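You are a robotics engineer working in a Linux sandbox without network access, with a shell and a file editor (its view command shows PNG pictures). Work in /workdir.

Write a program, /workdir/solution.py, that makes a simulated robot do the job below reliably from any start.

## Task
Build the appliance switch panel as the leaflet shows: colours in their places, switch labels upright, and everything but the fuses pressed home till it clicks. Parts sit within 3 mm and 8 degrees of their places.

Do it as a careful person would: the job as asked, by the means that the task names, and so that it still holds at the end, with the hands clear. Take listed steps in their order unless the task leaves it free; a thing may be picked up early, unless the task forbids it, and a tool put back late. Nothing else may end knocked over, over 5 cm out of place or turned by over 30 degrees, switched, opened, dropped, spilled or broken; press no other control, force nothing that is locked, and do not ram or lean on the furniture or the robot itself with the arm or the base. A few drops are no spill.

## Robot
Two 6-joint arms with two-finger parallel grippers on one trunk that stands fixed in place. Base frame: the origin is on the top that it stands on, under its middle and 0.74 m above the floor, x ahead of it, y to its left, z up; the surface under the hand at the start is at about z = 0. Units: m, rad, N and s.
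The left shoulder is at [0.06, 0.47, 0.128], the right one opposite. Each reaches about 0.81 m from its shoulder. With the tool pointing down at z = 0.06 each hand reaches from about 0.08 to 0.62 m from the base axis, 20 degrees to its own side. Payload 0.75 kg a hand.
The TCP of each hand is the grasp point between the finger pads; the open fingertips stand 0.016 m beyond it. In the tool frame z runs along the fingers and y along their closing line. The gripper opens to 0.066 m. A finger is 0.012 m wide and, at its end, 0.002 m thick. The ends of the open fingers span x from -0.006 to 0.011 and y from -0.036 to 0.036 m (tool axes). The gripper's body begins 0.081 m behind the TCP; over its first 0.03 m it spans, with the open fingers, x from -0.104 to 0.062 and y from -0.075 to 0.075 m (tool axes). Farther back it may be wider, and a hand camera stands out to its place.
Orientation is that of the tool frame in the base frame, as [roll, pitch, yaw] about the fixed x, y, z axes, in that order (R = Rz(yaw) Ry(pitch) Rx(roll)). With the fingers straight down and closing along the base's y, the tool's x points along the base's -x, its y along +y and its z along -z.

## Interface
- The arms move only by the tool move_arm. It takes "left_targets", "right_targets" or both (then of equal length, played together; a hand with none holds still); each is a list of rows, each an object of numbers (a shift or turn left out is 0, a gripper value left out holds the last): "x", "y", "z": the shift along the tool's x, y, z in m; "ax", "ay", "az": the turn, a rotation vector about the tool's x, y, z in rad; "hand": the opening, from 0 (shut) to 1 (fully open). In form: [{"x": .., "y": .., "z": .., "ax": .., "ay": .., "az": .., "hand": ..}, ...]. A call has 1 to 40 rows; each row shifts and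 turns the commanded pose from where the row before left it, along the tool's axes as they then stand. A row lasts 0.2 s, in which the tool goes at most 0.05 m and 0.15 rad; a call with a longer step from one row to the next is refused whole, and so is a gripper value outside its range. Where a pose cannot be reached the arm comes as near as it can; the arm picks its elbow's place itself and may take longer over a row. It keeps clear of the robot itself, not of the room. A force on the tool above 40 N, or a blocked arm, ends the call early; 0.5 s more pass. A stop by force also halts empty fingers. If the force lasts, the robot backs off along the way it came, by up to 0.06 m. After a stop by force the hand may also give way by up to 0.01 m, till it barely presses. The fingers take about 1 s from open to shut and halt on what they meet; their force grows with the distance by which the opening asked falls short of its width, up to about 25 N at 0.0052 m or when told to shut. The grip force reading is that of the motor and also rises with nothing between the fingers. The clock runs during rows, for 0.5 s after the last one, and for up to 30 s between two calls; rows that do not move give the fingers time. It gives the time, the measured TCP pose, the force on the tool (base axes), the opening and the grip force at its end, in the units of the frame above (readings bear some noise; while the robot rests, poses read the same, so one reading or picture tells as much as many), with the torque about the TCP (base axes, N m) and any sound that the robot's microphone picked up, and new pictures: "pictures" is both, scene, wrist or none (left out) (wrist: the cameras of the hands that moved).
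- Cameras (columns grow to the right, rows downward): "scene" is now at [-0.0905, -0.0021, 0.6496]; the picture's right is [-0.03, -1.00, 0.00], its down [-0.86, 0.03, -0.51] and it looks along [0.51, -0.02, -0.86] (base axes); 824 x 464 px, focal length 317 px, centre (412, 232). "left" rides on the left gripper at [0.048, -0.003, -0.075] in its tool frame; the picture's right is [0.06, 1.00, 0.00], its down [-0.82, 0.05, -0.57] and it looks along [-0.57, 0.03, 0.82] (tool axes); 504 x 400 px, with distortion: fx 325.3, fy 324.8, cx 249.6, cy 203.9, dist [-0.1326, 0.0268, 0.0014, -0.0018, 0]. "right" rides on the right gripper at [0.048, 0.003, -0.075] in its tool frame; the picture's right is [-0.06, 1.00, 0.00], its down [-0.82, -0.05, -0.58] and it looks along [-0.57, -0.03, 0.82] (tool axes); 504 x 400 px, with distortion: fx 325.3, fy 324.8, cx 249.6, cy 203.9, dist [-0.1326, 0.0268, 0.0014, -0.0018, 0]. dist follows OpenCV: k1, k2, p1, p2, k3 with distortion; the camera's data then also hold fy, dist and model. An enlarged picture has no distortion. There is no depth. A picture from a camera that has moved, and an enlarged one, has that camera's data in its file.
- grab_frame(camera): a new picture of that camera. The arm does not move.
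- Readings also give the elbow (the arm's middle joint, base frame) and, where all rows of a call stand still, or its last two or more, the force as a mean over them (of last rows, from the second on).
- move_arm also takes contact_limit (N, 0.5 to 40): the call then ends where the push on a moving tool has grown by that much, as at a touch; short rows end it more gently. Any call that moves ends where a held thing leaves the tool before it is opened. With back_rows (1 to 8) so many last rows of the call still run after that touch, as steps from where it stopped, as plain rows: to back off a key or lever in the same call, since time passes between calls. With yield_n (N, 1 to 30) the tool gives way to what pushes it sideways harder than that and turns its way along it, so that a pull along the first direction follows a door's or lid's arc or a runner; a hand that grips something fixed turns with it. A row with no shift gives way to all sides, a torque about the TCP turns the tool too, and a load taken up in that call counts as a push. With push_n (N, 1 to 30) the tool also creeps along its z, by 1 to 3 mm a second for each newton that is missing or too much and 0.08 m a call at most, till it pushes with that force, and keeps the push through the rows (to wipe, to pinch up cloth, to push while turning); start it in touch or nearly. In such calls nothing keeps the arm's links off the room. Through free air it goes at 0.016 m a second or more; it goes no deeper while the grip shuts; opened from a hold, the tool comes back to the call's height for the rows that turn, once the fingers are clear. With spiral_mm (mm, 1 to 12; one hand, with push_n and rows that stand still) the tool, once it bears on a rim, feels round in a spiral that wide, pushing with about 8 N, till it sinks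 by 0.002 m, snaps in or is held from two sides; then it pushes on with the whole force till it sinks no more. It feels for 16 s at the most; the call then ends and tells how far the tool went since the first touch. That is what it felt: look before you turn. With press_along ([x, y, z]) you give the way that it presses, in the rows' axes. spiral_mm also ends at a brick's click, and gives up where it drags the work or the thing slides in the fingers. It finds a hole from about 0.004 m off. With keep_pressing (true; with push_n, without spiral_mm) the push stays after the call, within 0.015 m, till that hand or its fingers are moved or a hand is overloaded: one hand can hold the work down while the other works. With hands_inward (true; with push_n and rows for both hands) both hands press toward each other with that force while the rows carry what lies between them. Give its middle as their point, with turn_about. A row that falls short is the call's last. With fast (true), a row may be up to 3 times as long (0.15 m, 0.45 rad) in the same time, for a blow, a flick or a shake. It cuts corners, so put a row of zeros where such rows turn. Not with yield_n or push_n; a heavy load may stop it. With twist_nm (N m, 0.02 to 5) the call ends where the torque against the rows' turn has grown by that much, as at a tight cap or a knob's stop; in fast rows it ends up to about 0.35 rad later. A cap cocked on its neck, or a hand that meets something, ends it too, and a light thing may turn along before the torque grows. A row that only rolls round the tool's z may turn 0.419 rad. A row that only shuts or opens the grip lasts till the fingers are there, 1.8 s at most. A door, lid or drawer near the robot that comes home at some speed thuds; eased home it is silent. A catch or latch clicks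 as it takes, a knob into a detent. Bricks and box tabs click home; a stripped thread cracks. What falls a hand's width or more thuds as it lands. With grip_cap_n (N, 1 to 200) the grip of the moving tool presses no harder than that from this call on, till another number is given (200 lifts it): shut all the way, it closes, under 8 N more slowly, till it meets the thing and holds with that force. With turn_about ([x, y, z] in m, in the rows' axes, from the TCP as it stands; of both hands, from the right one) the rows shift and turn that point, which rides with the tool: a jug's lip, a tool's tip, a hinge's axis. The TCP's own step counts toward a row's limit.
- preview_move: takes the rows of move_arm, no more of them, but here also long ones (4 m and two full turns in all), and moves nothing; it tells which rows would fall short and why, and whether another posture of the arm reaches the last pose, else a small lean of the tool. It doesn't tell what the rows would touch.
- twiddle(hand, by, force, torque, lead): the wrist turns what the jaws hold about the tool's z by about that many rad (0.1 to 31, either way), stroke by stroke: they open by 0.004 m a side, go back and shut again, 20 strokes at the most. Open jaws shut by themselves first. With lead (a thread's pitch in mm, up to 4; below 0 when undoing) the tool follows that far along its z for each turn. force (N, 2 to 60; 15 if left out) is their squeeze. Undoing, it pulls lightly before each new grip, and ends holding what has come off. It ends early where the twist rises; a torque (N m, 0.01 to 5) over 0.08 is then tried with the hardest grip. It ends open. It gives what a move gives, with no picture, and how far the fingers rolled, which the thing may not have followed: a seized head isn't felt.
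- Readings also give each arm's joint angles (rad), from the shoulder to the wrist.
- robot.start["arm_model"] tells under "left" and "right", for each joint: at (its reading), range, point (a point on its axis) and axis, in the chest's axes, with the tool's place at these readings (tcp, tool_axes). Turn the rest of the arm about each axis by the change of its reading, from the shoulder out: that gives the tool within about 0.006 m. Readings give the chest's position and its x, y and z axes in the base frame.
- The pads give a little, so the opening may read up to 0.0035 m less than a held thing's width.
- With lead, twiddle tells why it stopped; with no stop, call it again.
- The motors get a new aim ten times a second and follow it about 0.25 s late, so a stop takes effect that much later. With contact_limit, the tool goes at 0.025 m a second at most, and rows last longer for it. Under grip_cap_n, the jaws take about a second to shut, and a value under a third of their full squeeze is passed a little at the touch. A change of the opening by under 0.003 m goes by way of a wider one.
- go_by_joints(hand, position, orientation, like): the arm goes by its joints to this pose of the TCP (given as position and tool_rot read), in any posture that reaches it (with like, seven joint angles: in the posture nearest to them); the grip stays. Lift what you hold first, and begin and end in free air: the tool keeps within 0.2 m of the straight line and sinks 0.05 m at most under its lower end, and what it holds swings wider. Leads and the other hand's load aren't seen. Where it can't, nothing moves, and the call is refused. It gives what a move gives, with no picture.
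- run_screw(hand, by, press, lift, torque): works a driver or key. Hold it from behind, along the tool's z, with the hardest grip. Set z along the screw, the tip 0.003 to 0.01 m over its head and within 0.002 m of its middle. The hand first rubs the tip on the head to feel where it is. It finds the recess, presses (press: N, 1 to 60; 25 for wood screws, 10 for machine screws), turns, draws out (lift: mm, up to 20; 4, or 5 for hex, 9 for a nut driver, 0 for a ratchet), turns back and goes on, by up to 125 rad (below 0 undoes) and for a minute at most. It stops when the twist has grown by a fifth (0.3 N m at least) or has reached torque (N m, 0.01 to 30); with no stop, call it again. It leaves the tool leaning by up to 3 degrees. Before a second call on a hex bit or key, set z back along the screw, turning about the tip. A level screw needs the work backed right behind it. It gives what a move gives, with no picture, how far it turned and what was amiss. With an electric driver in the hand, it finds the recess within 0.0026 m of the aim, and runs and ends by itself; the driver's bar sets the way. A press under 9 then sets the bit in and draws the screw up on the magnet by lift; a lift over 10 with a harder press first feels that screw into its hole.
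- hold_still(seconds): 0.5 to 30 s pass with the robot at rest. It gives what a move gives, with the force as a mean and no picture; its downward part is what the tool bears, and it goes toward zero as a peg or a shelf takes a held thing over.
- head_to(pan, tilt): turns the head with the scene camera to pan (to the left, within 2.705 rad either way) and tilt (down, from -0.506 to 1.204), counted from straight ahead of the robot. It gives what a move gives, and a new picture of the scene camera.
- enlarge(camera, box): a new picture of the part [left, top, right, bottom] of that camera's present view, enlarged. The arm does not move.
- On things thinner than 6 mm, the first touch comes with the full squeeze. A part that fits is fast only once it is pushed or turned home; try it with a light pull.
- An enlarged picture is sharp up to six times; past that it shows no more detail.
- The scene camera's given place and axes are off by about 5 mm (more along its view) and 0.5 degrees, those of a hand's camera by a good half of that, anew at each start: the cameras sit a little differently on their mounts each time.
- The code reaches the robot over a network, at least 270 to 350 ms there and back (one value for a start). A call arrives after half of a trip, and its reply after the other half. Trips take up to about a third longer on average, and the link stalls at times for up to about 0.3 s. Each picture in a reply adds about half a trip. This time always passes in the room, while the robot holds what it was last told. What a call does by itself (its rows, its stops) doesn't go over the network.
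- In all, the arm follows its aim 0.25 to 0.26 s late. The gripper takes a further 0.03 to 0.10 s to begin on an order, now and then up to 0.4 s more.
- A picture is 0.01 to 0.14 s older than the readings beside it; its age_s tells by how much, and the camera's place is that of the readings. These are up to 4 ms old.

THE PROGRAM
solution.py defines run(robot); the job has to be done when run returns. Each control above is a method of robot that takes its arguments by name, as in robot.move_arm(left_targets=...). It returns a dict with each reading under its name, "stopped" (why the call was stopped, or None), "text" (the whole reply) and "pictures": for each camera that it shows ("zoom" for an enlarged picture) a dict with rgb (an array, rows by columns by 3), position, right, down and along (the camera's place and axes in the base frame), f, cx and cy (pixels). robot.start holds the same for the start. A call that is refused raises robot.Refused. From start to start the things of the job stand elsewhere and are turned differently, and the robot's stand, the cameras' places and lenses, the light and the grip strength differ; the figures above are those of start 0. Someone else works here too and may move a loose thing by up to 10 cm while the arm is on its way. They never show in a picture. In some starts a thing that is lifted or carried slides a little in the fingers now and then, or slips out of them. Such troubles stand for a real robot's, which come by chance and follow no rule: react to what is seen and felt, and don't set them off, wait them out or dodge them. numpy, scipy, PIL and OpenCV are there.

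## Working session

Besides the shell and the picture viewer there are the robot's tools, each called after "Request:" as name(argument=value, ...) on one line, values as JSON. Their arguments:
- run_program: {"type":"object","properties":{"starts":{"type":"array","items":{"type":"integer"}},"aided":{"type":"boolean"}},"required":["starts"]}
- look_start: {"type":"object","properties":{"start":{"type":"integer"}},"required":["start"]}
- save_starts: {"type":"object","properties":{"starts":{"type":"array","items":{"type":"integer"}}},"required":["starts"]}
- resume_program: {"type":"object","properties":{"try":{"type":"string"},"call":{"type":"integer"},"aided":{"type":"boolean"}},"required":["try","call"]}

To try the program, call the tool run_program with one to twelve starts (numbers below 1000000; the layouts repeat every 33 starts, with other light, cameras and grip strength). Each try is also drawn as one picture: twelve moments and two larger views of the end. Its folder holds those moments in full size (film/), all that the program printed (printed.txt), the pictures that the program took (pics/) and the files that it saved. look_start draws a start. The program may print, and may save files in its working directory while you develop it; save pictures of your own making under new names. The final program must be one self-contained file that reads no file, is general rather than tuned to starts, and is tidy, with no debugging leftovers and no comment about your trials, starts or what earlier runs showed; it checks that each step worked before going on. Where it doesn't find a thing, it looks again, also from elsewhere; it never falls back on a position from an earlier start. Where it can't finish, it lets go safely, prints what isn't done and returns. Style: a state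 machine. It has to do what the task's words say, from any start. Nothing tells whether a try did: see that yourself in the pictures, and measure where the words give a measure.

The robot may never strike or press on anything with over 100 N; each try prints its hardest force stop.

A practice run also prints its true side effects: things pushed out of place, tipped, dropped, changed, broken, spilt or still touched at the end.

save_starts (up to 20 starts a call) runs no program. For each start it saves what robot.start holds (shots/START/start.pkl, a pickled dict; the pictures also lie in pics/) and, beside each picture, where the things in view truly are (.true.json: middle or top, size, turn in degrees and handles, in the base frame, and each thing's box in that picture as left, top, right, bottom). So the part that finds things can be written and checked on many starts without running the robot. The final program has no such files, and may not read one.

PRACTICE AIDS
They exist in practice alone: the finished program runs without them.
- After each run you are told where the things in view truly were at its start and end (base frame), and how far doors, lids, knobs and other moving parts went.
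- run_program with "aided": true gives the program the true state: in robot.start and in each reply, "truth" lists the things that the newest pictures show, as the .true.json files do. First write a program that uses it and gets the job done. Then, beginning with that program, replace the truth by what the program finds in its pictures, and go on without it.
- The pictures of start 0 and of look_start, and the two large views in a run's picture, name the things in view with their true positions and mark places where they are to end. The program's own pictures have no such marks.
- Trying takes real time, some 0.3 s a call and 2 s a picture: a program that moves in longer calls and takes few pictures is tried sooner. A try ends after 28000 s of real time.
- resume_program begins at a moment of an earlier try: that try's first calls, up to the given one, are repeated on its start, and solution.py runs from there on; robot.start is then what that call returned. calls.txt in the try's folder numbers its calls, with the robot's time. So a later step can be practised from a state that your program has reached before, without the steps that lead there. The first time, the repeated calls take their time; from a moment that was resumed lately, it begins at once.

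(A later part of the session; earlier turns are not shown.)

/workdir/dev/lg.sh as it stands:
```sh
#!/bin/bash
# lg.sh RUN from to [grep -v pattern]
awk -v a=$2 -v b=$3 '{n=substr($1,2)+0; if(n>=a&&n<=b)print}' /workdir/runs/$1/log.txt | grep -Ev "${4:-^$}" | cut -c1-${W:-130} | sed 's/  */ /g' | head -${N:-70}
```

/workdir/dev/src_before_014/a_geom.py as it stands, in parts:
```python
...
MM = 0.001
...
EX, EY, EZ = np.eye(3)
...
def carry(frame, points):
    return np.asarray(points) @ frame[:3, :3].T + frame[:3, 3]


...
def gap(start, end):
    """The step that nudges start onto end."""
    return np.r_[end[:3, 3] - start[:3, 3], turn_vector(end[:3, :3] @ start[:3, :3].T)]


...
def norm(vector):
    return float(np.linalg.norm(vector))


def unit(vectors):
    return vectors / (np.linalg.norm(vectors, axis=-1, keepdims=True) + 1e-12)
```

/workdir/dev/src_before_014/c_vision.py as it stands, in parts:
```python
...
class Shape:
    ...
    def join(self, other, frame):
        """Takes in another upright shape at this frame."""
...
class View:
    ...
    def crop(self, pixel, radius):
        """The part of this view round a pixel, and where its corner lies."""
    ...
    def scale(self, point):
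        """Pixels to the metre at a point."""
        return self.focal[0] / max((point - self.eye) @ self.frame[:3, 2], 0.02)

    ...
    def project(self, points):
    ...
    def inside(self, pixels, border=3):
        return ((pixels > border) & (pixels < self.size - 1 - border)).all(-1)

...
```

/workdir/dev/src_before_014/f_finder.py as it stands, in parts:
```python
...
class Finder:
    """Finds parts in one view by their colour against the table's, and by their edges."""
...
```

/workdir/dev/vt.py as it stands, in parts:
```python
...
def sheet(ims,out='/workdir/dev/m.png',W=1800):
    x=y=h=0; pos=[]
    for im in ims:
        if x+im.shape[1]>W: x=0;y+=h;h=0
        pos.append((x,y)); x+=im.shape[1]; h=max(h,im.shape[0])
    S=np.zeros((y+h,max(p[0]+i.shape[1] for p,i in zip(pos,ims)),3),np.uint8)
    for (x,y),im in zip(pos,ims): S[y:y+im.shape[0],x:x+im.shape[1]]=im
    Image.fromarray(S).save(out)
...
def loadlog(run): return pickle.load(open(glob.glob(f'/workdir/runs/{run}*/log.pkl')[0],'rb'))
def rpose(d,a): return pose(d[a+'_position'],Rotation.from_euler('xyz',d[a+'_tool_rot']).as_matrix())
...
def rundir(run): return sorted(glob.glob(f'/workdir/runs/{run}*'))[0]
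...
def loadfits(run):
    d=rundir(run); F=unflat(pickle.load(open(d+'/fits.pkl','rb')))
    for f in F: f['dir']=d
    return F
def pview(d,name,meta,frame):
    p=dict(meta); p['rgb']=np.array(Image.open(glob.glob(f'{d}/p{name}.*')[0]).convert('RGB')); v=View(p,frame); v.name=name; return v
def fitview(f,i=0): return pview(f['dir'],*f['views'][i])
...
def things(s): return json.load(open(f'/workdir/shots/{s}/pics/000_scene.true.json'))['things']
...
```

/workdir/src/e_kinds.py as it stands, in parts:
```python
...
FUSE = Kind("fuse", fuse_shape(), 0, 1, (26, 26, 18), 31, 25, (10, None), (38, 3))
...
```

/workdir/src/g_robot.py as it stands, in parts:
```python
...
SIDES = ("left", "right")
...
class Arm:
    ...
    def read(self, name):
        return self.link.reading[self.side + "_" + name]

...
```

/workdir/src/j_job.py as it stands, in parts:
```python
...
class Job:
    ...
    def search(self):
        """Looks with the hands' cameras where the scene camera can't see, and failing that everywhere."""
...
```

Request:
run_program(starts=[0,2])

```text
start 0: the program ran to its end; ended at 1920 s after 850 calls; force stops 3, the hardest at 52 N; side effects: none; picture: runs/015_start0/film.png
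truly, at the start (base frame, m): brown fuse middle [0.559, -0.363, 0.019], turned 42.0 degrees; black fuse middle [0.279, -0.433, 0.019], turned -34.0 degrees; brown fuse middle [0.329, -0.119, 0.019], turned 108.0 degrees; red fuse middle [0.541, -0.427, 0.019], turned 38.0 degrees; fuse yoke middle [0.365, 0.235, 0.018], turned -90.0 degrees; fuse cover middle [0.312, -0.306, 0.007], turned 102.0 degrees; switch yoke middle [0.285, 0.235, 0.018], turned -90.0 degrees; switch cover middle [0.549, -0.241, 0.007], turned 76.0 degrees; orange oven switch middle [0.239, 0.101, 0.02], turned 0.0 degrees; orange fuse barrel middle [0.302, 0.408, 0.021], turned -27.0 degrees; fuse cap middle [0.21, -0.103, 0.01], turned 5.0 degrees; blue fridge switch middle [0.576, 0.217, 0.02], turned 7.0 degrees; blue fuse barrel middle [0.658, 0.31, 0.021], turned -176.0 degrees; fuse cap middle [0.211, -0.407, 0.01], turned -100.0 degrees; green washer switch middle [0.369, 0.443, 0.02], turned -157.0 degrees; green fuse barrel middle [0.082, 0.123, 0.021], turned -157.0 degrees
truly, at the end (base frame, m): brown fuse middle [0.377, 0.045, 0.072], turned 74.0 degrees; black fuse middle [0.279, -0.433, 0.019], turned -34.0 degrees; brown fuse middle [0.329, -0.119, 0.019], turned 108.0 degrees; red fuse middle [0.541, -0.427, 0.019], turned 38.0 degrees; fuse yoke middle [0.377, 0.0, 0.056], turned -90.0 degrees; fuse cover middle [0.312, -0.306, 0.007], turned 102.0 degrees; switch yoke middle [0.285, 0.235, 0.018], turned -90.0 degrees; switch cover middle [0.549, -0.241, 0.007], turned 76.0 degrees; orange oven switch middle [0.239, 0.101, 0.02], turned 0.0 degrees; orange fuse barrel middle [0.377, 0.045, 0.059], turned -81.0 degrees; fuse cap middle [0.21, -0.103, 0.01], turned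 5.0 degrees; blue fridge switch middle [0.576, 0.217, 0.02], turned 7.0 degrees; blue fuse barrel middle [0.377, 0.015, 0.06], turned 107.0 degrees; fuse cap middle [0.338, 0.02, 0.063], turned 37.0 degrees; green washer switch middle [0.369, 0.443, 0.02], turned -157.0 degrees; green fuse barrel middle [0.082, 0.123, 0.021], turned -157.0 degrees

start 2: the program ran to its end; ended at 1983 s after 749 calls; force stops 2, the hardest at 40 N; side effects: none; picture: runs/015_start2/film.png
truly, at the start (base frame, m): brown fuse middle [0.557, -0.115, 0.019], turned -73.0 degrees; black fuse middle [0.309, -0.467, 0.019], turned 170.0 degrees; brown fuse middle [0.512, 0.056, 0.019], turned -157.0 degrees; red fuse middle [0.33, -0.136, 0.019], turned -95.0 degrees; fuse yoke middle [0.364, 0.296, 0.018], turned -90.0 degrees; fuse cover middle [0.382, -0.233, 0.007], turned -87.0 degrees; switch yoke middle [0.285, 0.285, 0.018], turned -90.0 degrees; switch cover middle [0.189, -0.165, 0.007], turned 52.0 degrees; orange oven switch middle [0.5, -0.004, 0.02], turned -31.0 degrees; orange fuse barrel middle [0.485, 0.098, 0.021], turned -1.0 degrees; fuse cap middle [0.321, -0.265, 0.01], turned 122.0 degrees; blue fridge switch middle [0.493, 0.16, 0.02], turned -96.0 degrees; blue fuse barrel middle [0.275, 0.475, 0.021], turned 151.0 degrees; fuse cap middle [0.3, -0.1, 0.01], turned 83.0 degrees; green washer switch middle [0.333, 0.531, 0.02], turned -64.0 degrees; green fuse barrel middle [0.164, 0.258, 0.021], turned 125.0 degrees
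truly, at the end (base frame, m): brown fuse middle [0.557, -0.115, 0.019], turned -73.0 degrees; brown fuse middle [0.377, 0.095, 0.073], turned -167.0 degrees; red fuse middle [0.33, -0.136, 0.019], turned -95.0 degrees; fuse yoke middle [0.377, 0.05, 0.056], turned -90.0 degrees; fuse cover middle [0.382, -0.233, 0.007], turned -87.0 degrees; switch yoke middle [0.285, 0.285, 0.018], turned -90.0 degrees; switch cover middle [0.189, -0.165, 0.007], turned 52.0 degrees; orange oven switch middle [0.5, -0.004, 0.02], turned -31.0 degrees; orange fuse barrel middle [0.377, 0.095, 0.06], turned -41.0 degrees; blue fridge switch middle [0.493, 0.16, 0.02], turned -96.0 degrees; blue fuse barrel middle [0.377, 0.065, 0.059], turned 108.0 degrees; fuse cap middle [0.3, -0.1, 0.01], turned 83.0 degrees; green washer switch middle [0.333, 0.531, 0.02], turned -64.0 degrees; green fuse barrel middle [0.164, 0.258, 0.021], turned 125.0 degrees; fuse cap middle [0.377, 0.095, 0.086], turned 179.0 degrees; yellow hood switch middle [0.157, 0.099, 0.02], turned -104.0 degrees
```

```bash
cd /workdir; python3 dev/sm.py 015 | cut -c1-150 | head -16; for s in 0 2; do echo; awk '/POKE/{p=1} p' runs/015_start$s/log.txt | grep -E "RESULT|pushed|heard|stopped|gripped" | sed 's/heard: //; s/ | stopped.*/ STOP/; s/^\[[0-9]*\] *//; s/RESULT/\n=/' | tr '\n' ' ' | sed 's/  */ /g; s/= \([a-z0-9 ]*\) \[[^]]*\]/=\1\n/g' | cut -c1-120; done
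```

```text
# 015_start0
36 grey fuse yoke l15: I [snap]r Pbbbbbb ok
72 orange barrel l10: I Pb [snap]b ok
102 blue barrel l20: I P [snap]b ok
133 brown fuse r25: slid[-2, 0, -1, 0, 0, 0] I [pop] ok
157 black cap r25: I Pbb [snap, pop, snap]bb [pop]bb inspect>press [snap]b ok survey>finish [STOP@204 in row 11 (right hand): the ] [STOP@205 in row 2
# 015_start2
36 grey fuse yoke l5: I P [snap]b ok
65 orange barrel l5: grasp>withdraw
80 blue barrel l5: I P [snap]b ok
110 orange barrel l10: I Pbb [snap]b ok
141 brown fuse l15: I ok
167 black cap r35: I Pbb [snap]b ok survey>finishbbbbbbbbbbbbb [OOR] [OOR] [STOP@220 in row 25 (right hand): the ] [OOR]bb [OOR] [OOR] [OOR] [OOR] [ST

!! stopped in row 11 (right hand): the force on the tool passed its limit at 52 N (the readings are from after the stop)
 !! snap pushed 7.5 !! pop =barrel45
 pushed 10.0 =barrel15
 pushed 12.5 =yoke
 !! pop pushed 25.0 =cap30
 pushed 17.5 =cap
 !! stopped in row 5 (right hand): the force on the tool passed its limit at 40 N (the readings are from after the stop)
 pushed 10.0 =barrel15
 pushed 12.5 =yoke
 pushed 30.0 =yoke end 30
 !! pop pushed 26.4 =cap x
 !! snap !! pop, pop, pop !! snap pushed 7.5 =cap
 !! snap pushed 2.5 =barrel45
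 pushed 10.0 =barrel15
 pushed 12.5 =yoke
 !! pop, pop pushed 26.4 =cap y
 !! snap, snap pushed 17.5 =cap
 pushed 10.0 =barrel45
 pushed 10.0 =barrel15
 pushed 12.5 =yoke
 pushed 26.4 =barrel15 x
 pushed 17.5 =cap
 pushed 10.0 =barrel45
 pushed 10.0 =barrel15
 pushed 12.5 =yoke
 gripped [] pushed 24.0 =pull
 pushed 17.5 =cap
 !! pop pushed 10.0 =barrel45
 pushed 10.0 =barrel15
 pushed 12.5 =yoke
 

pushed 17.5 =cap
 !! stopped in row 25 (right hand): the arm was blocked; the commanded pose is now the measured one pushed 0.0 =barrel45
 !! stopped in row 27 (right hand): the arm was blocked; the commanded pose is now the measured one !! stopped in row 38
 !! stopped in row 36 (right hand): the arm was blocked; the commanded pose is now the measured one pushed 5.0 !! pop =y
 pushed 30.0 =cap30
 pushed 30.0 =yoke end 30
 pushed 0.0 =cap x
 pushed 17.5 =cap
 pushed 10.0 =barrel45
 !! stopped in row 9 (right hand): the force on the tool passed its limit at 40 N (the readings are from after the stop)
 !! right hand out of reach, approached as far as the arm can: row 23 (row 23: the arm would meet the robot's body; shor
 pushed 26.4 =cap y
 pushed 17.5 =cap
 pushed 10.0 =barrel45
 pushed 10.0 =barrel15
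 pushed 12.5 =yoke
 pushed 26.4 =barrel15 x
 pushed 17.5 =cap
 pushed 10.0 =barrel45
 pushed 10.0 =barrel15
 !! stopped in row 10 (right hand): the force on the tool passed its limit at 40 N (the readings are from after the stop
 gripped [] pushed 24.0 =pull
 !! stopped in row 21 (right hand): the arm was blocked; the commanded pose is now the measured one !! stopped in row 32
 pushed 10.0 =barrel45
 !! right hand out of reach, approached as far as the arm can: row 25 (row 25: the arm would meet the robot's body; shor
 !! right hand out of reach, approached as far as the arm can: row 17 (row 17: the arm would meet the robot's body; shor
 
```

```bash
cd /workdir; N=46 W=120 dev/lg.sh 015_start0 143 200 'fit|held| > [a-z]' ; python3 - <<'E'
exec(open('/workdir/dev/vt.py').read())
L=loadlog('014_start0'); t=[(e['n'],e['call'],e.get('time'),len(e['kw'].get('left_targets',e['kw'].get('right_targets',[]))),len(e['pics'])) for e in L]
last=0;o=[]
for n,c,tt,r,p in t[126:163]:
    if tt: o.append(f'{n}:{c[:4]}{r}{"p" if p else ""}={tt-last:.1f}'); last=tt
    else: o.append(f'{n}:{c[:4]}')
print(' '.join(o))
E
```

```text
[143] creep [ 0.5 -0.7 -5. ] > [ 0. 0. -4.7] rel [-0.4 0.7 31. 0.6] F [-0. 1. 2.]
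[144] creep [ 0.4 -0.7 -5. ] > [ 0.4 0.1 -4.6] rel [ 0. 0.8 26.5 0.6] F [0. 2. 2.]
[145] !! heard: pop
[145] creep [-0. -0.8 -5. ] > [-0.2 -0.5 -4.1] rel [-0.1 0.3 22.4 0.6] F [1. 1. 2.]
[146] creep [ 0. -0. -5.] > [ 0.1 0.1 -4.5] rel [ 0. 0.3 17.9 0.6] F [ 1. -0. 1.]
[147] rel 0.80 0.83 | 0.85 [ 0.2 0.4 17.5 -0.6 -0.4 0.7] F [-1. 0. 1.]
[166] rel 0.84 0.85 | 0.86 [-4.4 -0.6 45.2 0. 0.4 0.1] F [-0. 0. 1.]
[167] rel 0.84 0.86 | 0.83 [ 0.8 -0.2 30. 0.1 -0.1 0.1] F [1. 2. 2.]
[168] creep [-0.8 0.2 -5. ] > [-0.8 -0.2 -5.8] rel [-0.1 -0.3 24.2 0.1] F [1. 3. 3.]
[169] creep [ 0.1 0.3 -5. ] > [ 0.6 0.4 -3.6] rel [ 0.5 0.2 20.6 0.1] F [-0. 1. 2.]
[170] creep [-0.5 -0.2 -5. ] > [ 0. 0.2 -4.2] rel [ 0.5 0.3 16.4 0.1] F [1. 1. 2.]
[171] creep [-0.5 -0.3 -5. ] > [ 0.2 -0.1 -4.2] rel [ 0.7 0.2 12.2 0.1] F [0. 1. 2.]
[172] creep [-0.7 -0.2 -5. ] > [-0.5 -0.7 -6.1] rel [ 0.2 -0.5 6.1 0.1] F [1. 2. 1.]
[173] creep [-0.2 0.5 -5. ] > [ 0.6 0.7 -3.2] rel [0.8 0.3 2.9 0. ] F [1. 2. 2.]
[174] rel 0.78 0.79 | 0.83 [0.8 0.5 2.8 0.6 0.1 0. ] F [0. 2. 2.]
[179] bear [ 0.1 0.1 -0.2] give 2.03 F [-1. -3. 3.]
[180] bear [ 0.1 0. -0.3] give 2.01 F [-0. 1. 10.]
[181] !! heard: snap, pop, snap
[181] bear [-0. 0.1 -1.2] give 2.00 F [-1. -1. 12.]
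[182] bear [ 0.1 -0. -0.1] give 1.98 F [-3. -4. 14.]
[183] !! heard: pop
[183] bear [-0. 0. -0.1] give 1.97 F [-0. -2. 18.]
[184] bear [ 0. 0.1 -0.1] give 1.95 F [-3. -3. 21.]
[186] creep [0. 0. 8.] > [0.5 1. 8.9] F [-0. -2. -3.]
[193] !! heard: snap
[193] bear [-0.4 -0.1 -2. ] give 2.03 F [-2. -4. 3.]
[195] creep [0. 0. 8.] > [-0.7 0.2 5.4] F [-1. 1. -2.]
[198] POKE cap
127:enla 128:enla 129:enla 130:enla 131:enla 132:prev 133:move34p=365.5 134:move5p=2.1 135:move6=2.5 136:move2=1.2 137:move2=1.2 138:move2=1.2 139:move2=1.5 140:move7p=2.2 141:move38p=9.1 142:move7p=3.0 143:move4=2.4 144:move4=1.7 145:move4=1.6 146:move4=1.6 147:move4=1.6 148:move1p=1.1 149:move2=2.1 150:move9=2.7 151:move2=1.2 152:move1=1.0 153:move1=2.2 154:move4=1.6 155:move6=2.0 156:move1p=1.5 157:move34=8.0 158:enla 159:enla 160:enla 161:enla 162:enla 163:enla
```

```bash
cd /workdir; cat > dev/fu.py <<'E'
exec(open('/workdir/dev/vt.py').read())
ims=[]
for run in sys.argv[1:]:
    for f in loadfits(run):
        if f['fn']=='fit' and len(f['shape'].rows)==len(FUSE.shape.rows) and f['share']>.25:
            v=f['views'][0]; fr=f['frame']
            if fr[2,3]>.03: continue
            c=v.project(carry(fr,FUSE.centre))[0]; r=v.scale(fr[:3,3])*.024
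            part,_=v.crop(c,r); im=cv2.resize(part.rgb,(110,110),interpolation=cv2.INTER_CUBIC)
            cv2.putText(im,'%s:%d %.2f'%(run.split('start')[1],f['n'],f['share']),(1,9),0,.33,(255,255,0)); cv2.putText(im,'%d %d'%tuple(fr[:2,3]*1e3),(1,107),0,.33,(255,255,0)); ims.append(im)
sheet(ims,W=1540)
E
sed -n '/def loadfits/,$p' dev/vt.py | head -40; python3 dev/fu.py 014_start0 014_start1 014_start3 014_start10; for r in "014_start1 213 222" "014_start1 348 356" "014_start3 143 151" "015_start2 65 73" "014_start3 100 103" "014_start0 438 442"; do N=9 W=120 dev/lg.sh $r 'survey'; done
```

```text
def loadfits(run):
    d=rundir(run); F=unflat(pickle.load(open(d+'/fits.pkl','rb')))
    for f in F: f['dir']=d
    return F
def pview(d,name,meta,frame):
    p=dict(meta); p['rgb']=np.array(Image.open(glob.glob(f'{d}/p{name}.*')[0]).convert('RGB')); v=View(p,frame); v.name=name; return v
def fitview(f,i=0): return pview(f['dir'],*f['views'][i])
def fitblockers(f):
    a=f['a']; return f['k'].get('blockers',a[3] if len(a)>3 else ())
def showfits(F,ns,k=1,crop=False,W=2020):
    ims=[]
    for n in ns:
        fs=[f for f in F if f['n']==n]
        for name in dict.fromkeys(f['views'][0][0] for f in fs):
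            g=[f for f in fs if f['views'][0][0]==name]; v=fitview(g[0]); items=[]
            for f in g:
                to=v.frame@inverse(f['views'][0][2]); items.append((f['shape'],to@f['frame'],[(s,to@p,m) for s,p,m in fitblockers(f)]))
            ims.append(overlay(v,items,k,crop,f"{n} "+' '.join('%.2f'%f['share'] for f in g)))
    sheet(ims,W=W)
def showpics(run,ns,k=1,W=2020):
    ims=[]
    for n in ns:
        for f in sorted(glob.glob(f'{rundir(run)}/p{n:04d}_*')):
            im=cv2.resize(np.array(Image.open(f).convert('RGB')),None,fx=k,fy=k,interpolation=cv2.INTER_CUBIC); im=(255*(im/255.)**0.8).astype(np.uint8)
            cv2.putText(im,str(n),(3,14),0,.5,(255,255,0),1,cv2.LINE_AA); ims.append(im)
    sheet(ims,W=W)
def aims_of(L,a,start):
    T=rpose(start,a); aim=pose(T[:3,3]+5*MM*EZ,tool_rot(tool_heading(T))); out=[]
    for e in L:
        for r in (e["kw"].get(a+"_targets",[]) if e["call"]=="move_arm" else []):
            aim=aim@pose([r.get(k,0) for k in 'xyz'],turn([r.get('a'+k,0) for k in 'xyz']))
        if a+'_targets' in e['kw'] and (e.get('stopped') or any('out of reach' in k for k in e)): aim=rpose(e,a)
        out.append(aim)
    return out

def bigview(s,run='009'):
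    d=f'/workdir/runs/{run}_start{s}'; L=pickle.load(open(d+'/log.pkl','rb')); st=pickle.load(open(d+'/cal.pkl','rb'))
    T=[np.array(Image.open(f'{d}/p{n:04d}_zoom.png').convert('RGB')) for n in range(6,15)]
    p=dict(L[9]['pics']['zoom']); p['rgb']=np.vstack([np.hstack(T[3*i:3*i+3]) for i in range(3)]); p['cx']+=824; p['cy']+=464
    return View(p,camframe(p)@nudged(np.eye(4),st[42:48])), nudged(np.eye(4),st[36:42])
[213] plan > approach == orange barrel -> orange barrel for place 1 | right tilt 30 yaw 45>45 open 36 cost 1.1 at [531. 
[216] fit barrel orange 0.77 [-0.6 -0.6 0.2 0.1 0.2 1. ]
[217] fit barrel orange 0.81 [ 0.4 0.5 -0.2 0.1 -0. 0.2]
[217] approach > grasp 
[219] creep [ 0.1 0. -1.5] > [-0.1 -0.2 -2.2] F [1. 2. 1.]
[220] grasp > withdraw opening 0.0 
[348] plan > approach == green barrel -> green barrel for place 3 | right tilt 5 yaw 75>60 open 36 cost 0.0 at [131. 62
[351] fit barrel green 0.75 [ 1.1 0.7 -0.7 0.2 -0. 1.3]
[352] fit barrel green 0.75 [-0.1 -0. 0.1 0.2 0.1 0.6]
[352] approach > grasp 
[354] creep [ 1. -1.9 0. ] > [ 2.3 -4.5 -3.9] F [-0. -0. 0.]
[355] creep [-1.3 2.6 4.8] > [-0.6 5.4 9.1] F [ 0. -2. -2.]
[356] creep [-0.8 -2.8 -4.3] > [-0.8 -2.9 -6.1] F [-1. 2. 2.]
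[143] plan > approach == green switch -> green switch for place 3 | right tilt 26 yaw 48>-90 open 47 cost 1.0 at [535. -
[146] fit switch green 0.80 [-0.4 0.8 1.1 0.5 -0.4 0.7]
[147] fit switch green 0.76 [ 0.1 -0. -0.2 0.1 -0. -0.3]
[147] approach > grasp 
[149] grasp > withdraw opening 36.5 
[65] plan > approach == orange barrel -> orange barrel for place 1 | left tilt 5 yaw -45>-45 open 36 cost 0.0 at [489. 1
[67] fit barrel orange 0.80 [-1.1 -0.4 -0.3 -0.1 -0.1 0.6]
[68] fit barrel orange 0.78 [0.2 0.2 0.4 0. 0. 0.6]
[68] approach > grasp 
[70] creep [ 0.2 0.3 -2. ] > [-0.1 0.2 -0.8] F [ 1. -0. 2.]
[71] grasp > withdraw opening 24.8 
[100] plan > approach == orange switch -> orange switch for place 1 | left tilt 20 yaw -84>-90 open 47 cost 0.6 at [472.
[102] fit switch orange 0.00 [-18.3 -24.1 0.2 -0. -0. 1.4]
[102] approach > withdraw 
[438] fit fuse brown 0.87 [ 0.4 -2.5 0.6 0.2 -0.3 -0.8]
[438] approach > plan 
[438] plan > approach == brown fuse -> brown fuse for place 3 | right tilt 15 yaw 60>60 open 25 cost 1.3 at [ 331. -118.
[440] fit fuse brown 0.05 [ 0.5 -0.2 -0.6 0.6 0.2 -0.9]
[440] approach > withdraw Traceback (most recent call last):
  File "/workdir/dev/fu.py", line 8, in <module>
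    c=v.project(carry(fr,FUSE.centre))[0]; r=v.scale(fr[:3,3])*.024
      ^^^^^^^^^
AttributeError: 'tuple' object has no attribute 'project'
```

View /workdir/dev/m.png

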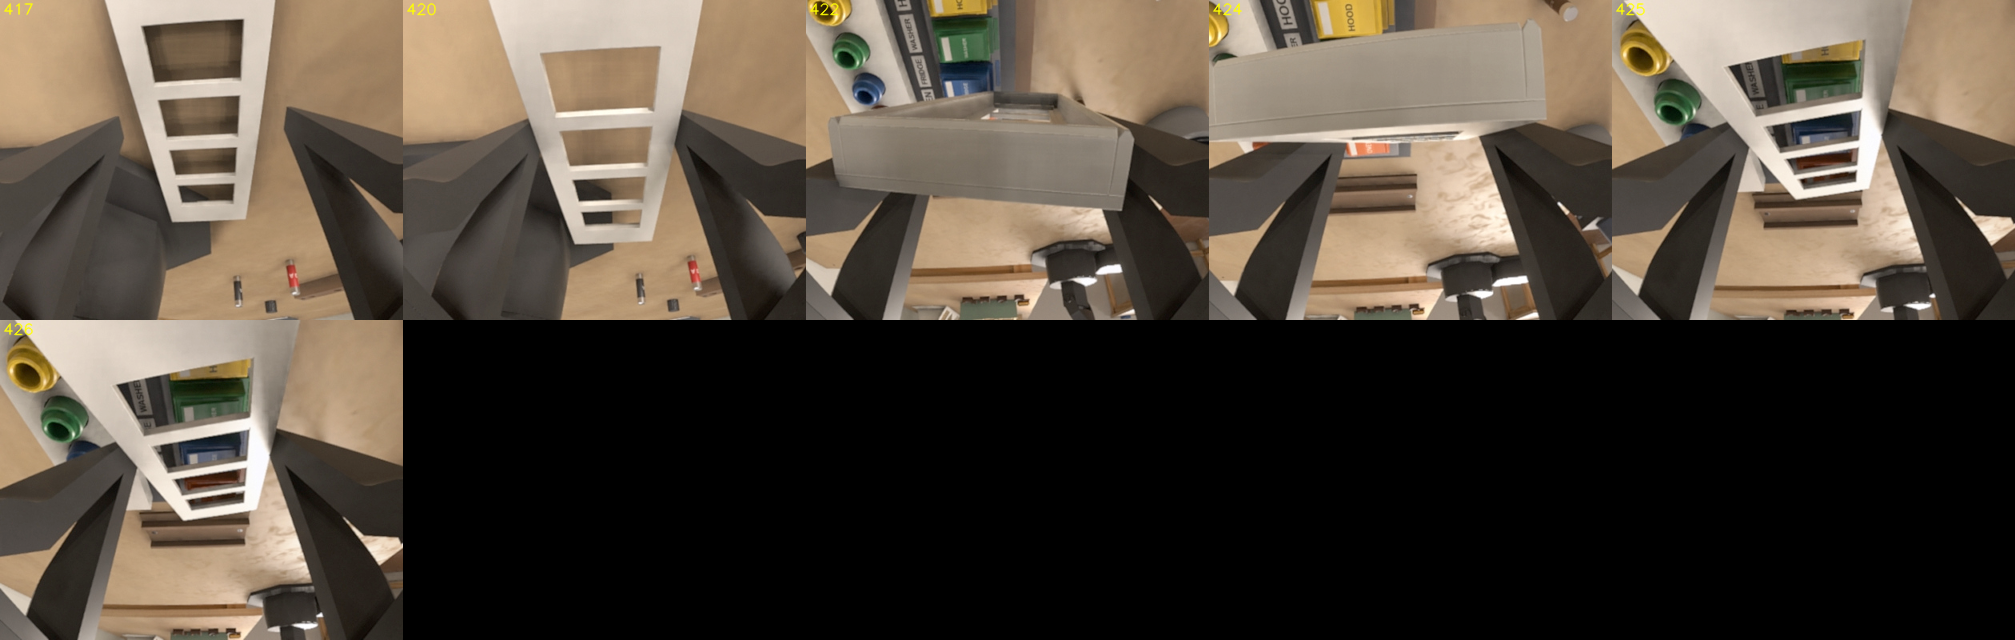

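```bash
cd /workdir; sed -i "s/v=f\['views'\]\[0\];/v=fitview(f);/" dev/fu.py; python3 dev/fu.py 014_start0 014_start1 014_start3 014_start10; python3 - <<'E'
exec(open('/workdir/dev/vt.py').read())
for r in ('014_start0','014_start1','014_start3','014_start10','015_start2'):
    L=loadlog(r); o=[]
    for i,e in enumerate(L):
        for side in SIDES:
            rows=e['kw'].get(side+'_targets')
            if e['call']=='move_arm' and rows and rows[0].get('hand')==0 and len(rows)==2:
                o.append('%.1f%s'%(gap(rpose(L[i-1],side),rpose(e,side))[2]*1e3,'*' if (r,e['n']) in(('014_start3',149),('015_start2',71)) else ''))
    print(r,' '.join(o))
E
```

```text
014_start0 -0.4 -0.5 -0.2 1.4 -0.5 -0.7 -0.4 -0.3 -1.6 -0.3 -0.5 -0.8 -2.0 -2.5 -1.7 -0.1 -1.1 -0.5 -0.4 -0.3
014_start1 -2.8 -0.1 -1.4 -0.4 -0.4 -1.4 -1.1 0.8 0.6 -0.6 -0.1 -1.4 -1.6 -1.3 -0.5 -0.9 -0.8 -0.9 -1.7
014_start3 -0.8 -0.7 -0.9 -3.2* -1.0 -0.8 -0.2 -0.2 -0.8 -0.3 -0.4 -0.9 -0.6 -1.1 -0.9 -1.7 -1.0 -1.1 -1.2 -0.1 -0.2 -1.6
014_start10 -0.2 -1.9 -0.5 -0.5 -0.3 -0.3 1.2 -0.5 -1.0 -1.0 2.8 -0.6 -0.8 -0.5 0.8 -1.6 -0.8 -0.8 -0.3 -0.8 -0.8 -0.1 -0.4
015_start2 -0.8 -4.1* -0.7 -0.1 -2.2 -1.0
```

View /workdir/dev/m.png

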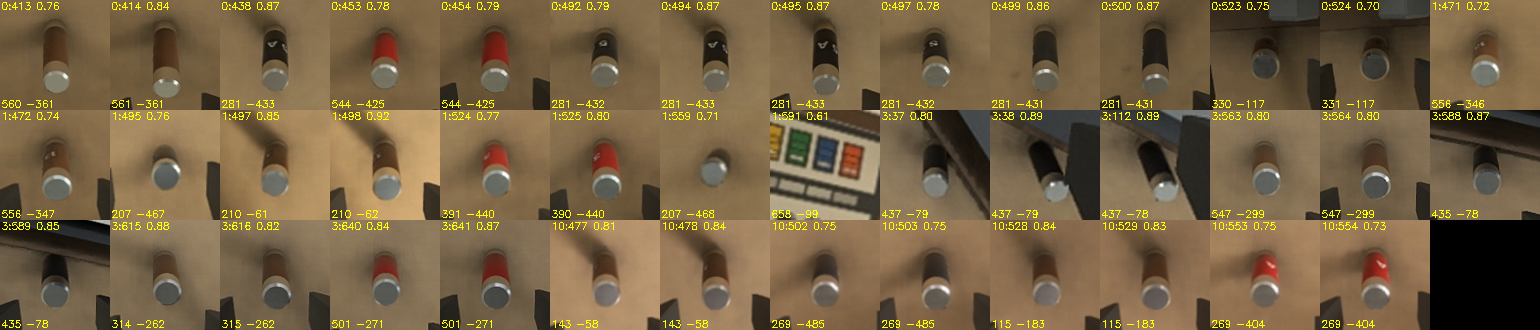

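```bash
cd /workdir; cat > dev/fu2.py <<'E'
exec(open('/workdir/dev/vt.py').read())
def feat(F,frame):
    v=F.view; sight=unit(v.eye-frame[:3,3]); facing=unit(sight-frame[:3,2]*(sight@frame[:3,2])); side=np.cross(frame[:3,2],facing)
    axis=carry(frame,np.outer(np.linspace(10,27,18)*MM,EZ))
    px=v.project(np.vstack([axis+(4.5*facing+k*side)*MM for k in(-2,0,2)])); u,w=np.round(px[v.inside(px)]).astype(int).T
    length=norm(px[18]-px[35]); dk=F.light[w,u]<=np.percentile(F.light[w,u],60)
    return length,*np.median(F.chroma[w,u][dk],axis=0),np.median(F.light[w,u][dk])
R=[]
for run in ['014_start0','014_start1','014_start3','014_start10','015_start0','015_start2','011_start0','011_start1']:
    s=int(run.split('start')[1]); T=[t for t in things(s) if t['name'].endswith(' fuse')]
    for f in loadfits(run):
        if f['fn']=='fit' and len(f['shape'].rows)==len(FUSE.shape.rows) and f['share']>.5 and f['frame'][2,3]<.03:
            t=min(T,key=lambda t:norm(t['centre'][:2]-f['frame'][:2,3]))
            if norm(t['centre'][:2]-f['frame'][:2,3])<.01: R.append((t['name'][:3],'c',s,*feat(Finder(fitview(f),[]),f['frame'])))
    d=rundir(run); ev=[e for e in pickle.load(open(d+'/events.pkl','rb')) if e['what']=='bench'][1]
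    F=Finder(pview(d,*ev['view']),[])
    for k,c,fr in ev['known']:
        if k=='fuse':
            t=min(T,key=lambda t:norm(t['centre'][:2]-fr[:2,3]))
            if norm(t['centre'][:2]-fr[:2,3])<.015: R.append((t['name'][:3],'far',s,*feat(F,fr)))
for name in('bla','bro','red'):
    for k in('c','far'):
        print(name,k,' '.join('%d(%.0f|%.2f,%.2f,%.1f)'%r[2:] for r in R if r[:2]==(name,k)).replace('0.','.'))
E
python3 dev/fu2.py
```

```text
bla c 0(22|-.02,.02,-1.2) 0(16|-.04,.07,-1.0) 0(22|-.01,.06,-1.3) 0(29|-.02,.06,-1.3) 0(16|-.02,.08,-1.0) 0(22|-.06,.17,-1.0) 0(29|-.06,.15,-1.1) 1(7|.02,.00,-.6) 1(4|.01,-.01,-.7) 3(10|.00,.02,-1.7) 3(13|.04,-.08,-1.6) 3(13|.02,-.10,-1.8) 3(12|.04,-.07,-1.0) 3(17|.06,-.05,-1.1) 10(14|-.02,.10,-.8) 10(18|-.03,.11,-.8) 0(16|-.03,.08,-1.0) 0(22|-.04,.09,-1.0) 1(5|.03,.00,-.6) 1(6|.02,.00,-.6) 1(8|.01,.02,-.6)
bla far 0(16|-.08,.18,-1.2) 1(15|-.07,.14,-1.2) 3(14|-.18,.29,-.6) 10(18|-.11,.22,-1.0) 0(16|-.06,.17,-1.2) 1(15|-.08,.14,-1.2)
bro c 0(25|.19,-.16,-.8) 0(33|.20,-.18,-.8) 0(7|.18,-.16,-.7) 0(8|.18,-.14,-.7) 1(14|.15,-.08,-.6) 1(19|.14,-.08,-.7) 1(14|.18,-.16,-.4) 1(19|.17,-.15,-.3) 3(12|.15,-.11,-.6) 3(17|.16,-.11,-.6) 3(13|.15,-.14,.0) 3(17|.17,-.18,-.0) 10(13|.19,-.18,-.4) 10(18|.21,-.18,-.5) 10(14|.14,-.13,-.6) 10(17|.17,-.15,-.6) 0(25|.19,-.17,-.7) 0(33|.19,-.18,-.8) 2(19|.18,-.14,-.7) 2(25|.18,-.14,-.8) 0(22|.18,-.15,-.7) 0(30|.19,-.18,-.8) 0(13|.19,-.17,-.0) 0(12|.22,-.19,.0) 0(13|.19,-.21,-.0) 0(13|.22,-.21,.0) 0(13|.19,-.20,-.0) 0(13|.23,-.20,.0) 0(13|.20,-.18,-.0) 0(13|.21,-.18,.0) 0(13|.20,-.18,.0) 0(13|.22,-.19,-.0) 0(12|.22,-.19,.0) 0(13|.21,-.17,-.0) 0(11|.20,-.24,-1.2) 0(11|.18,-.23,-1.1) 1(13|.14,-.06,-.6) 1(18|.13,-.09,-.6) 1(12|.15,-.14,-.3) 1(19|.17,-.15,-.3)
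bro far 0(15|.18,-.13,-.7) 0(12|.20,-.19,-1.4) 1(13|.20,-.12,-.8) 1(9|.20,-.16,-.5) 3(16|.19,-.12,-.9) 3(14|.18,-.11,-.9) 10(10|.18,-.13,-.6) 10(9|.17,-.11,-.5) 0(15|.19,-.12,-.7) 2(12|.20,-.14,-1.0) 0(15|.18,-.13,-.7) 0(12|.21,-.18,-1.4) 1(13|.21,-.12,-.8) 1(9|.22,-.16,-.5)
red c 0(16|1.00,.03,-.9) 0(22|1.00,.01,-1.0) 1(13|.92,.04,-.8) 1(18|.96,.03,-.8) 3(12|.79,-.01,-.8) 3(17|.86,-.01,-.8) 10(14|.80,.00,-.7) 10(18|.90,.02,-.9) 0(12|1.02,.03,-1.3) 0(11|1.04,-.01,-1.4) 0(13|1.02,.01,-1.3) 0(15|1.09,.04,-1.1) 0(12|1.01,.01,-1.3) 0(15|.95,.03,-.9) 0(19|1.00,.02,-.9) 1(14|.88,.04,-.7) 1(19|.96,.04,-.8)
red far 0(16|1.11,.07,-1.2) 1(14|.98,.14,-1.2) 3(15|1.00,.07,-1.3) 10(16|1.09,.10,-.9) 0(16|1.11,.07,-1.2) 1(14|.97,.14,-1.2)
```

```bash
cd /workdir; python3 - <<'E'
import re
L=open('/workdir/runs/015_start0/log.txt').read().split('\n')
i=[k for k,l in enumerate(L) if 'POKE' in l][0]; out=''; cnt=0
for l in L[i:]:
    t=l.split('] ',1)[-1].strip()
    if t.startswith(('POKE','SHOVE','PULL')):
        cnt+=1
        if cnt>21: break
        out+='\n'+l.split(']')[0][1:]+' '+t+': '; on=True
    elif t.startswith('pushed'): on=False; out+='|'
    elif t.startswith('bear') and on:
        v=[float(x) for x in re.findall(r'-?\d+\.\d*',t.split('give')[0])]; out+=('%.1f '%v[2] if 'POKE' in out.split('\n')[-1] else '%.1f '%(v[0] if ' x' in out.split('\n')[-1][:25] else v[1]))
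    elif 'heard' in t or 'stopped' in t: out+='<'+(re.search(r'heard: ([a-z, ]+)',t)[1] if 'heard' in t else '')+(' STOP' if 'stopped' in t else '')+'> '
print(out)
E
grep -h "calibrate >" runs/014*/log.txt | sed 's/.*{//' | cut -c1-100
```

```text
198 POKE cap: < STOP> < STOP> |
209 POKE barrel45: -0.8 -5.2 <snap> -1.4 |<pop> 
226 POKE barrel15: -1.1 0.2 -8.3 0.2 |
244 POKE yoke: -2.4 -1.7 1.3 -3.7 2.9 |
263 POKE cap30: 1.6 0.2 -3.4 -1.5 -1.1 -0.6 0.1 -0.4 0.1 <pop> -0.1 |
289 POKE cap: -1.6 0.4 6.1 -3.6 -1.8 -1.6 -0.0 |
312 POKE barrel45: < STOP> < STOP> -15.5 <snap> -8.8 |
328 POKE barrel15: -3.7 -0.4 -0.4 0.0 |
348 POKE yoke: -3.9 2.7 2.2 -2.8 0.3 |
367 POKE yoke end 30: -2.2 -0.8 -1.3 -2.7 0.5 -0.1 -0.8 -3.7 -3.8 -5.4 -2.8 -4.9 |
396 SHOVE cap x: <pop> -1.8 -1.8 -2.7 -2.0 -2.6 -2.7 -3.0 -2.1 -3.1 -1.9 -3.2 -2.6 -2.2 -2.0 -2.7 -2.5 -2.7 -2.7 -2.4 -3.2 -2.6 -3.4 |
443 POKE cap: <snap> <pop, pop, pop> -0.1 0.1 <snap> -2.1 |
458 POKE barrel45: <snap> -8.0 |
472 POKE barrel15: -0.2 -0.6 0.2 0.1 |
490 POKE yoke: -0.3 -0.1 0.1 -0.5 0.0 |
508 SHOVE cap y: <pop, pop> 0.0 -1.3 -1.0 -1.7 -2.0 -0.8 -1.7 -1.0 -1.4 -2.0 -0.9 -0.9 -1.5 -0.9 -1.7 -0.6 -1.7 -1.2 -1.9 -1.2 -1.6 -1.0 |
554 POKE cap: <snap, snap> -1.9 -0.5 0.4 -0.0 -1.0 -9.1 -1.9 |
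575 POKE barrel45: -2.6 -5.9 -1.2 0.1 |
593 POKE barrel15: 1.2 0.2 -2.3 1.1 |
611 POKE yoke: -1.0 0.1 -0.0 -0.5 0.1 |
629 SHOVE barrel15 x: -0.3 -2.4 -2.7 -2.7 -2.1 -2.4 -1.9 -1.8 -3.0 -2.9 -2.6 -2.2 -3.2 -2.1 -2.1 -3.0 -2.5 -1.9 -2.9 -2.5 -2.3 -3.0 |
'leaflet': array([634., -16.]), 'fuse rack': array([ 442., -233.])} (7s)
'leaflet': array([622.,  15.]), 'fuse rack': array([ 444., -334.])} (8s)
'leaflet': array([ 569., -115.]), 'fuse rack': array([ 393., -382.])} (7s)
'leaflet': array([600., -82.]), 'fuse rack': array([ 442., -335.])} (7s)
```

```bash
cd /workdir; ls; ls src dev; wc -l src/*
```

```text
dev
pics
runs
shots
solution.py
src
start0
dev:
a1.py
a2.py
a3.py
a4.pkl
a4.py
a5.py
a6.py
a7.py
a8.py
a9.py
build.py
c1.py
c2.py
c3.py
c4.py
c5.py
d_parts_dims.py.txt
dims0.py
dims1.py
f1.pkl
f1.py
f2.py
f3.py
fing.py
fu.py
fu2.py
hooks.py
j1.py
j2.py
j3.py
lg.sh
lib0.py
m.png
m0.png
m1.png
m2.png
mont.py
none.py
pos.png
sf.py
sm.py
src_before_014
st.py
t1.py
t2.py
t3.py
tr.py
vt.py
x1.py
x2.py
x3.py
x4.py
x5.py
x6.py
x7.py
xlib.py

src:
a_geom.py
b_kin.py
c_vision.py
d_parts.py
e_kinds.py
f_finder.py
g_robot.py
h_station.py
i_plan.py
j_job.py
   80 src/a_geom.py
   45 src/b_kin.py
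  369 src/c_vision.py
  158 src/d_parts.py
   85 src/e_kinds.py
  165 src/f_finder.py
  318 src/g_robot.py
  247 src/h_station.py
  166 src/i_plan.py
  384 src/j_job.py
 2017 total
```

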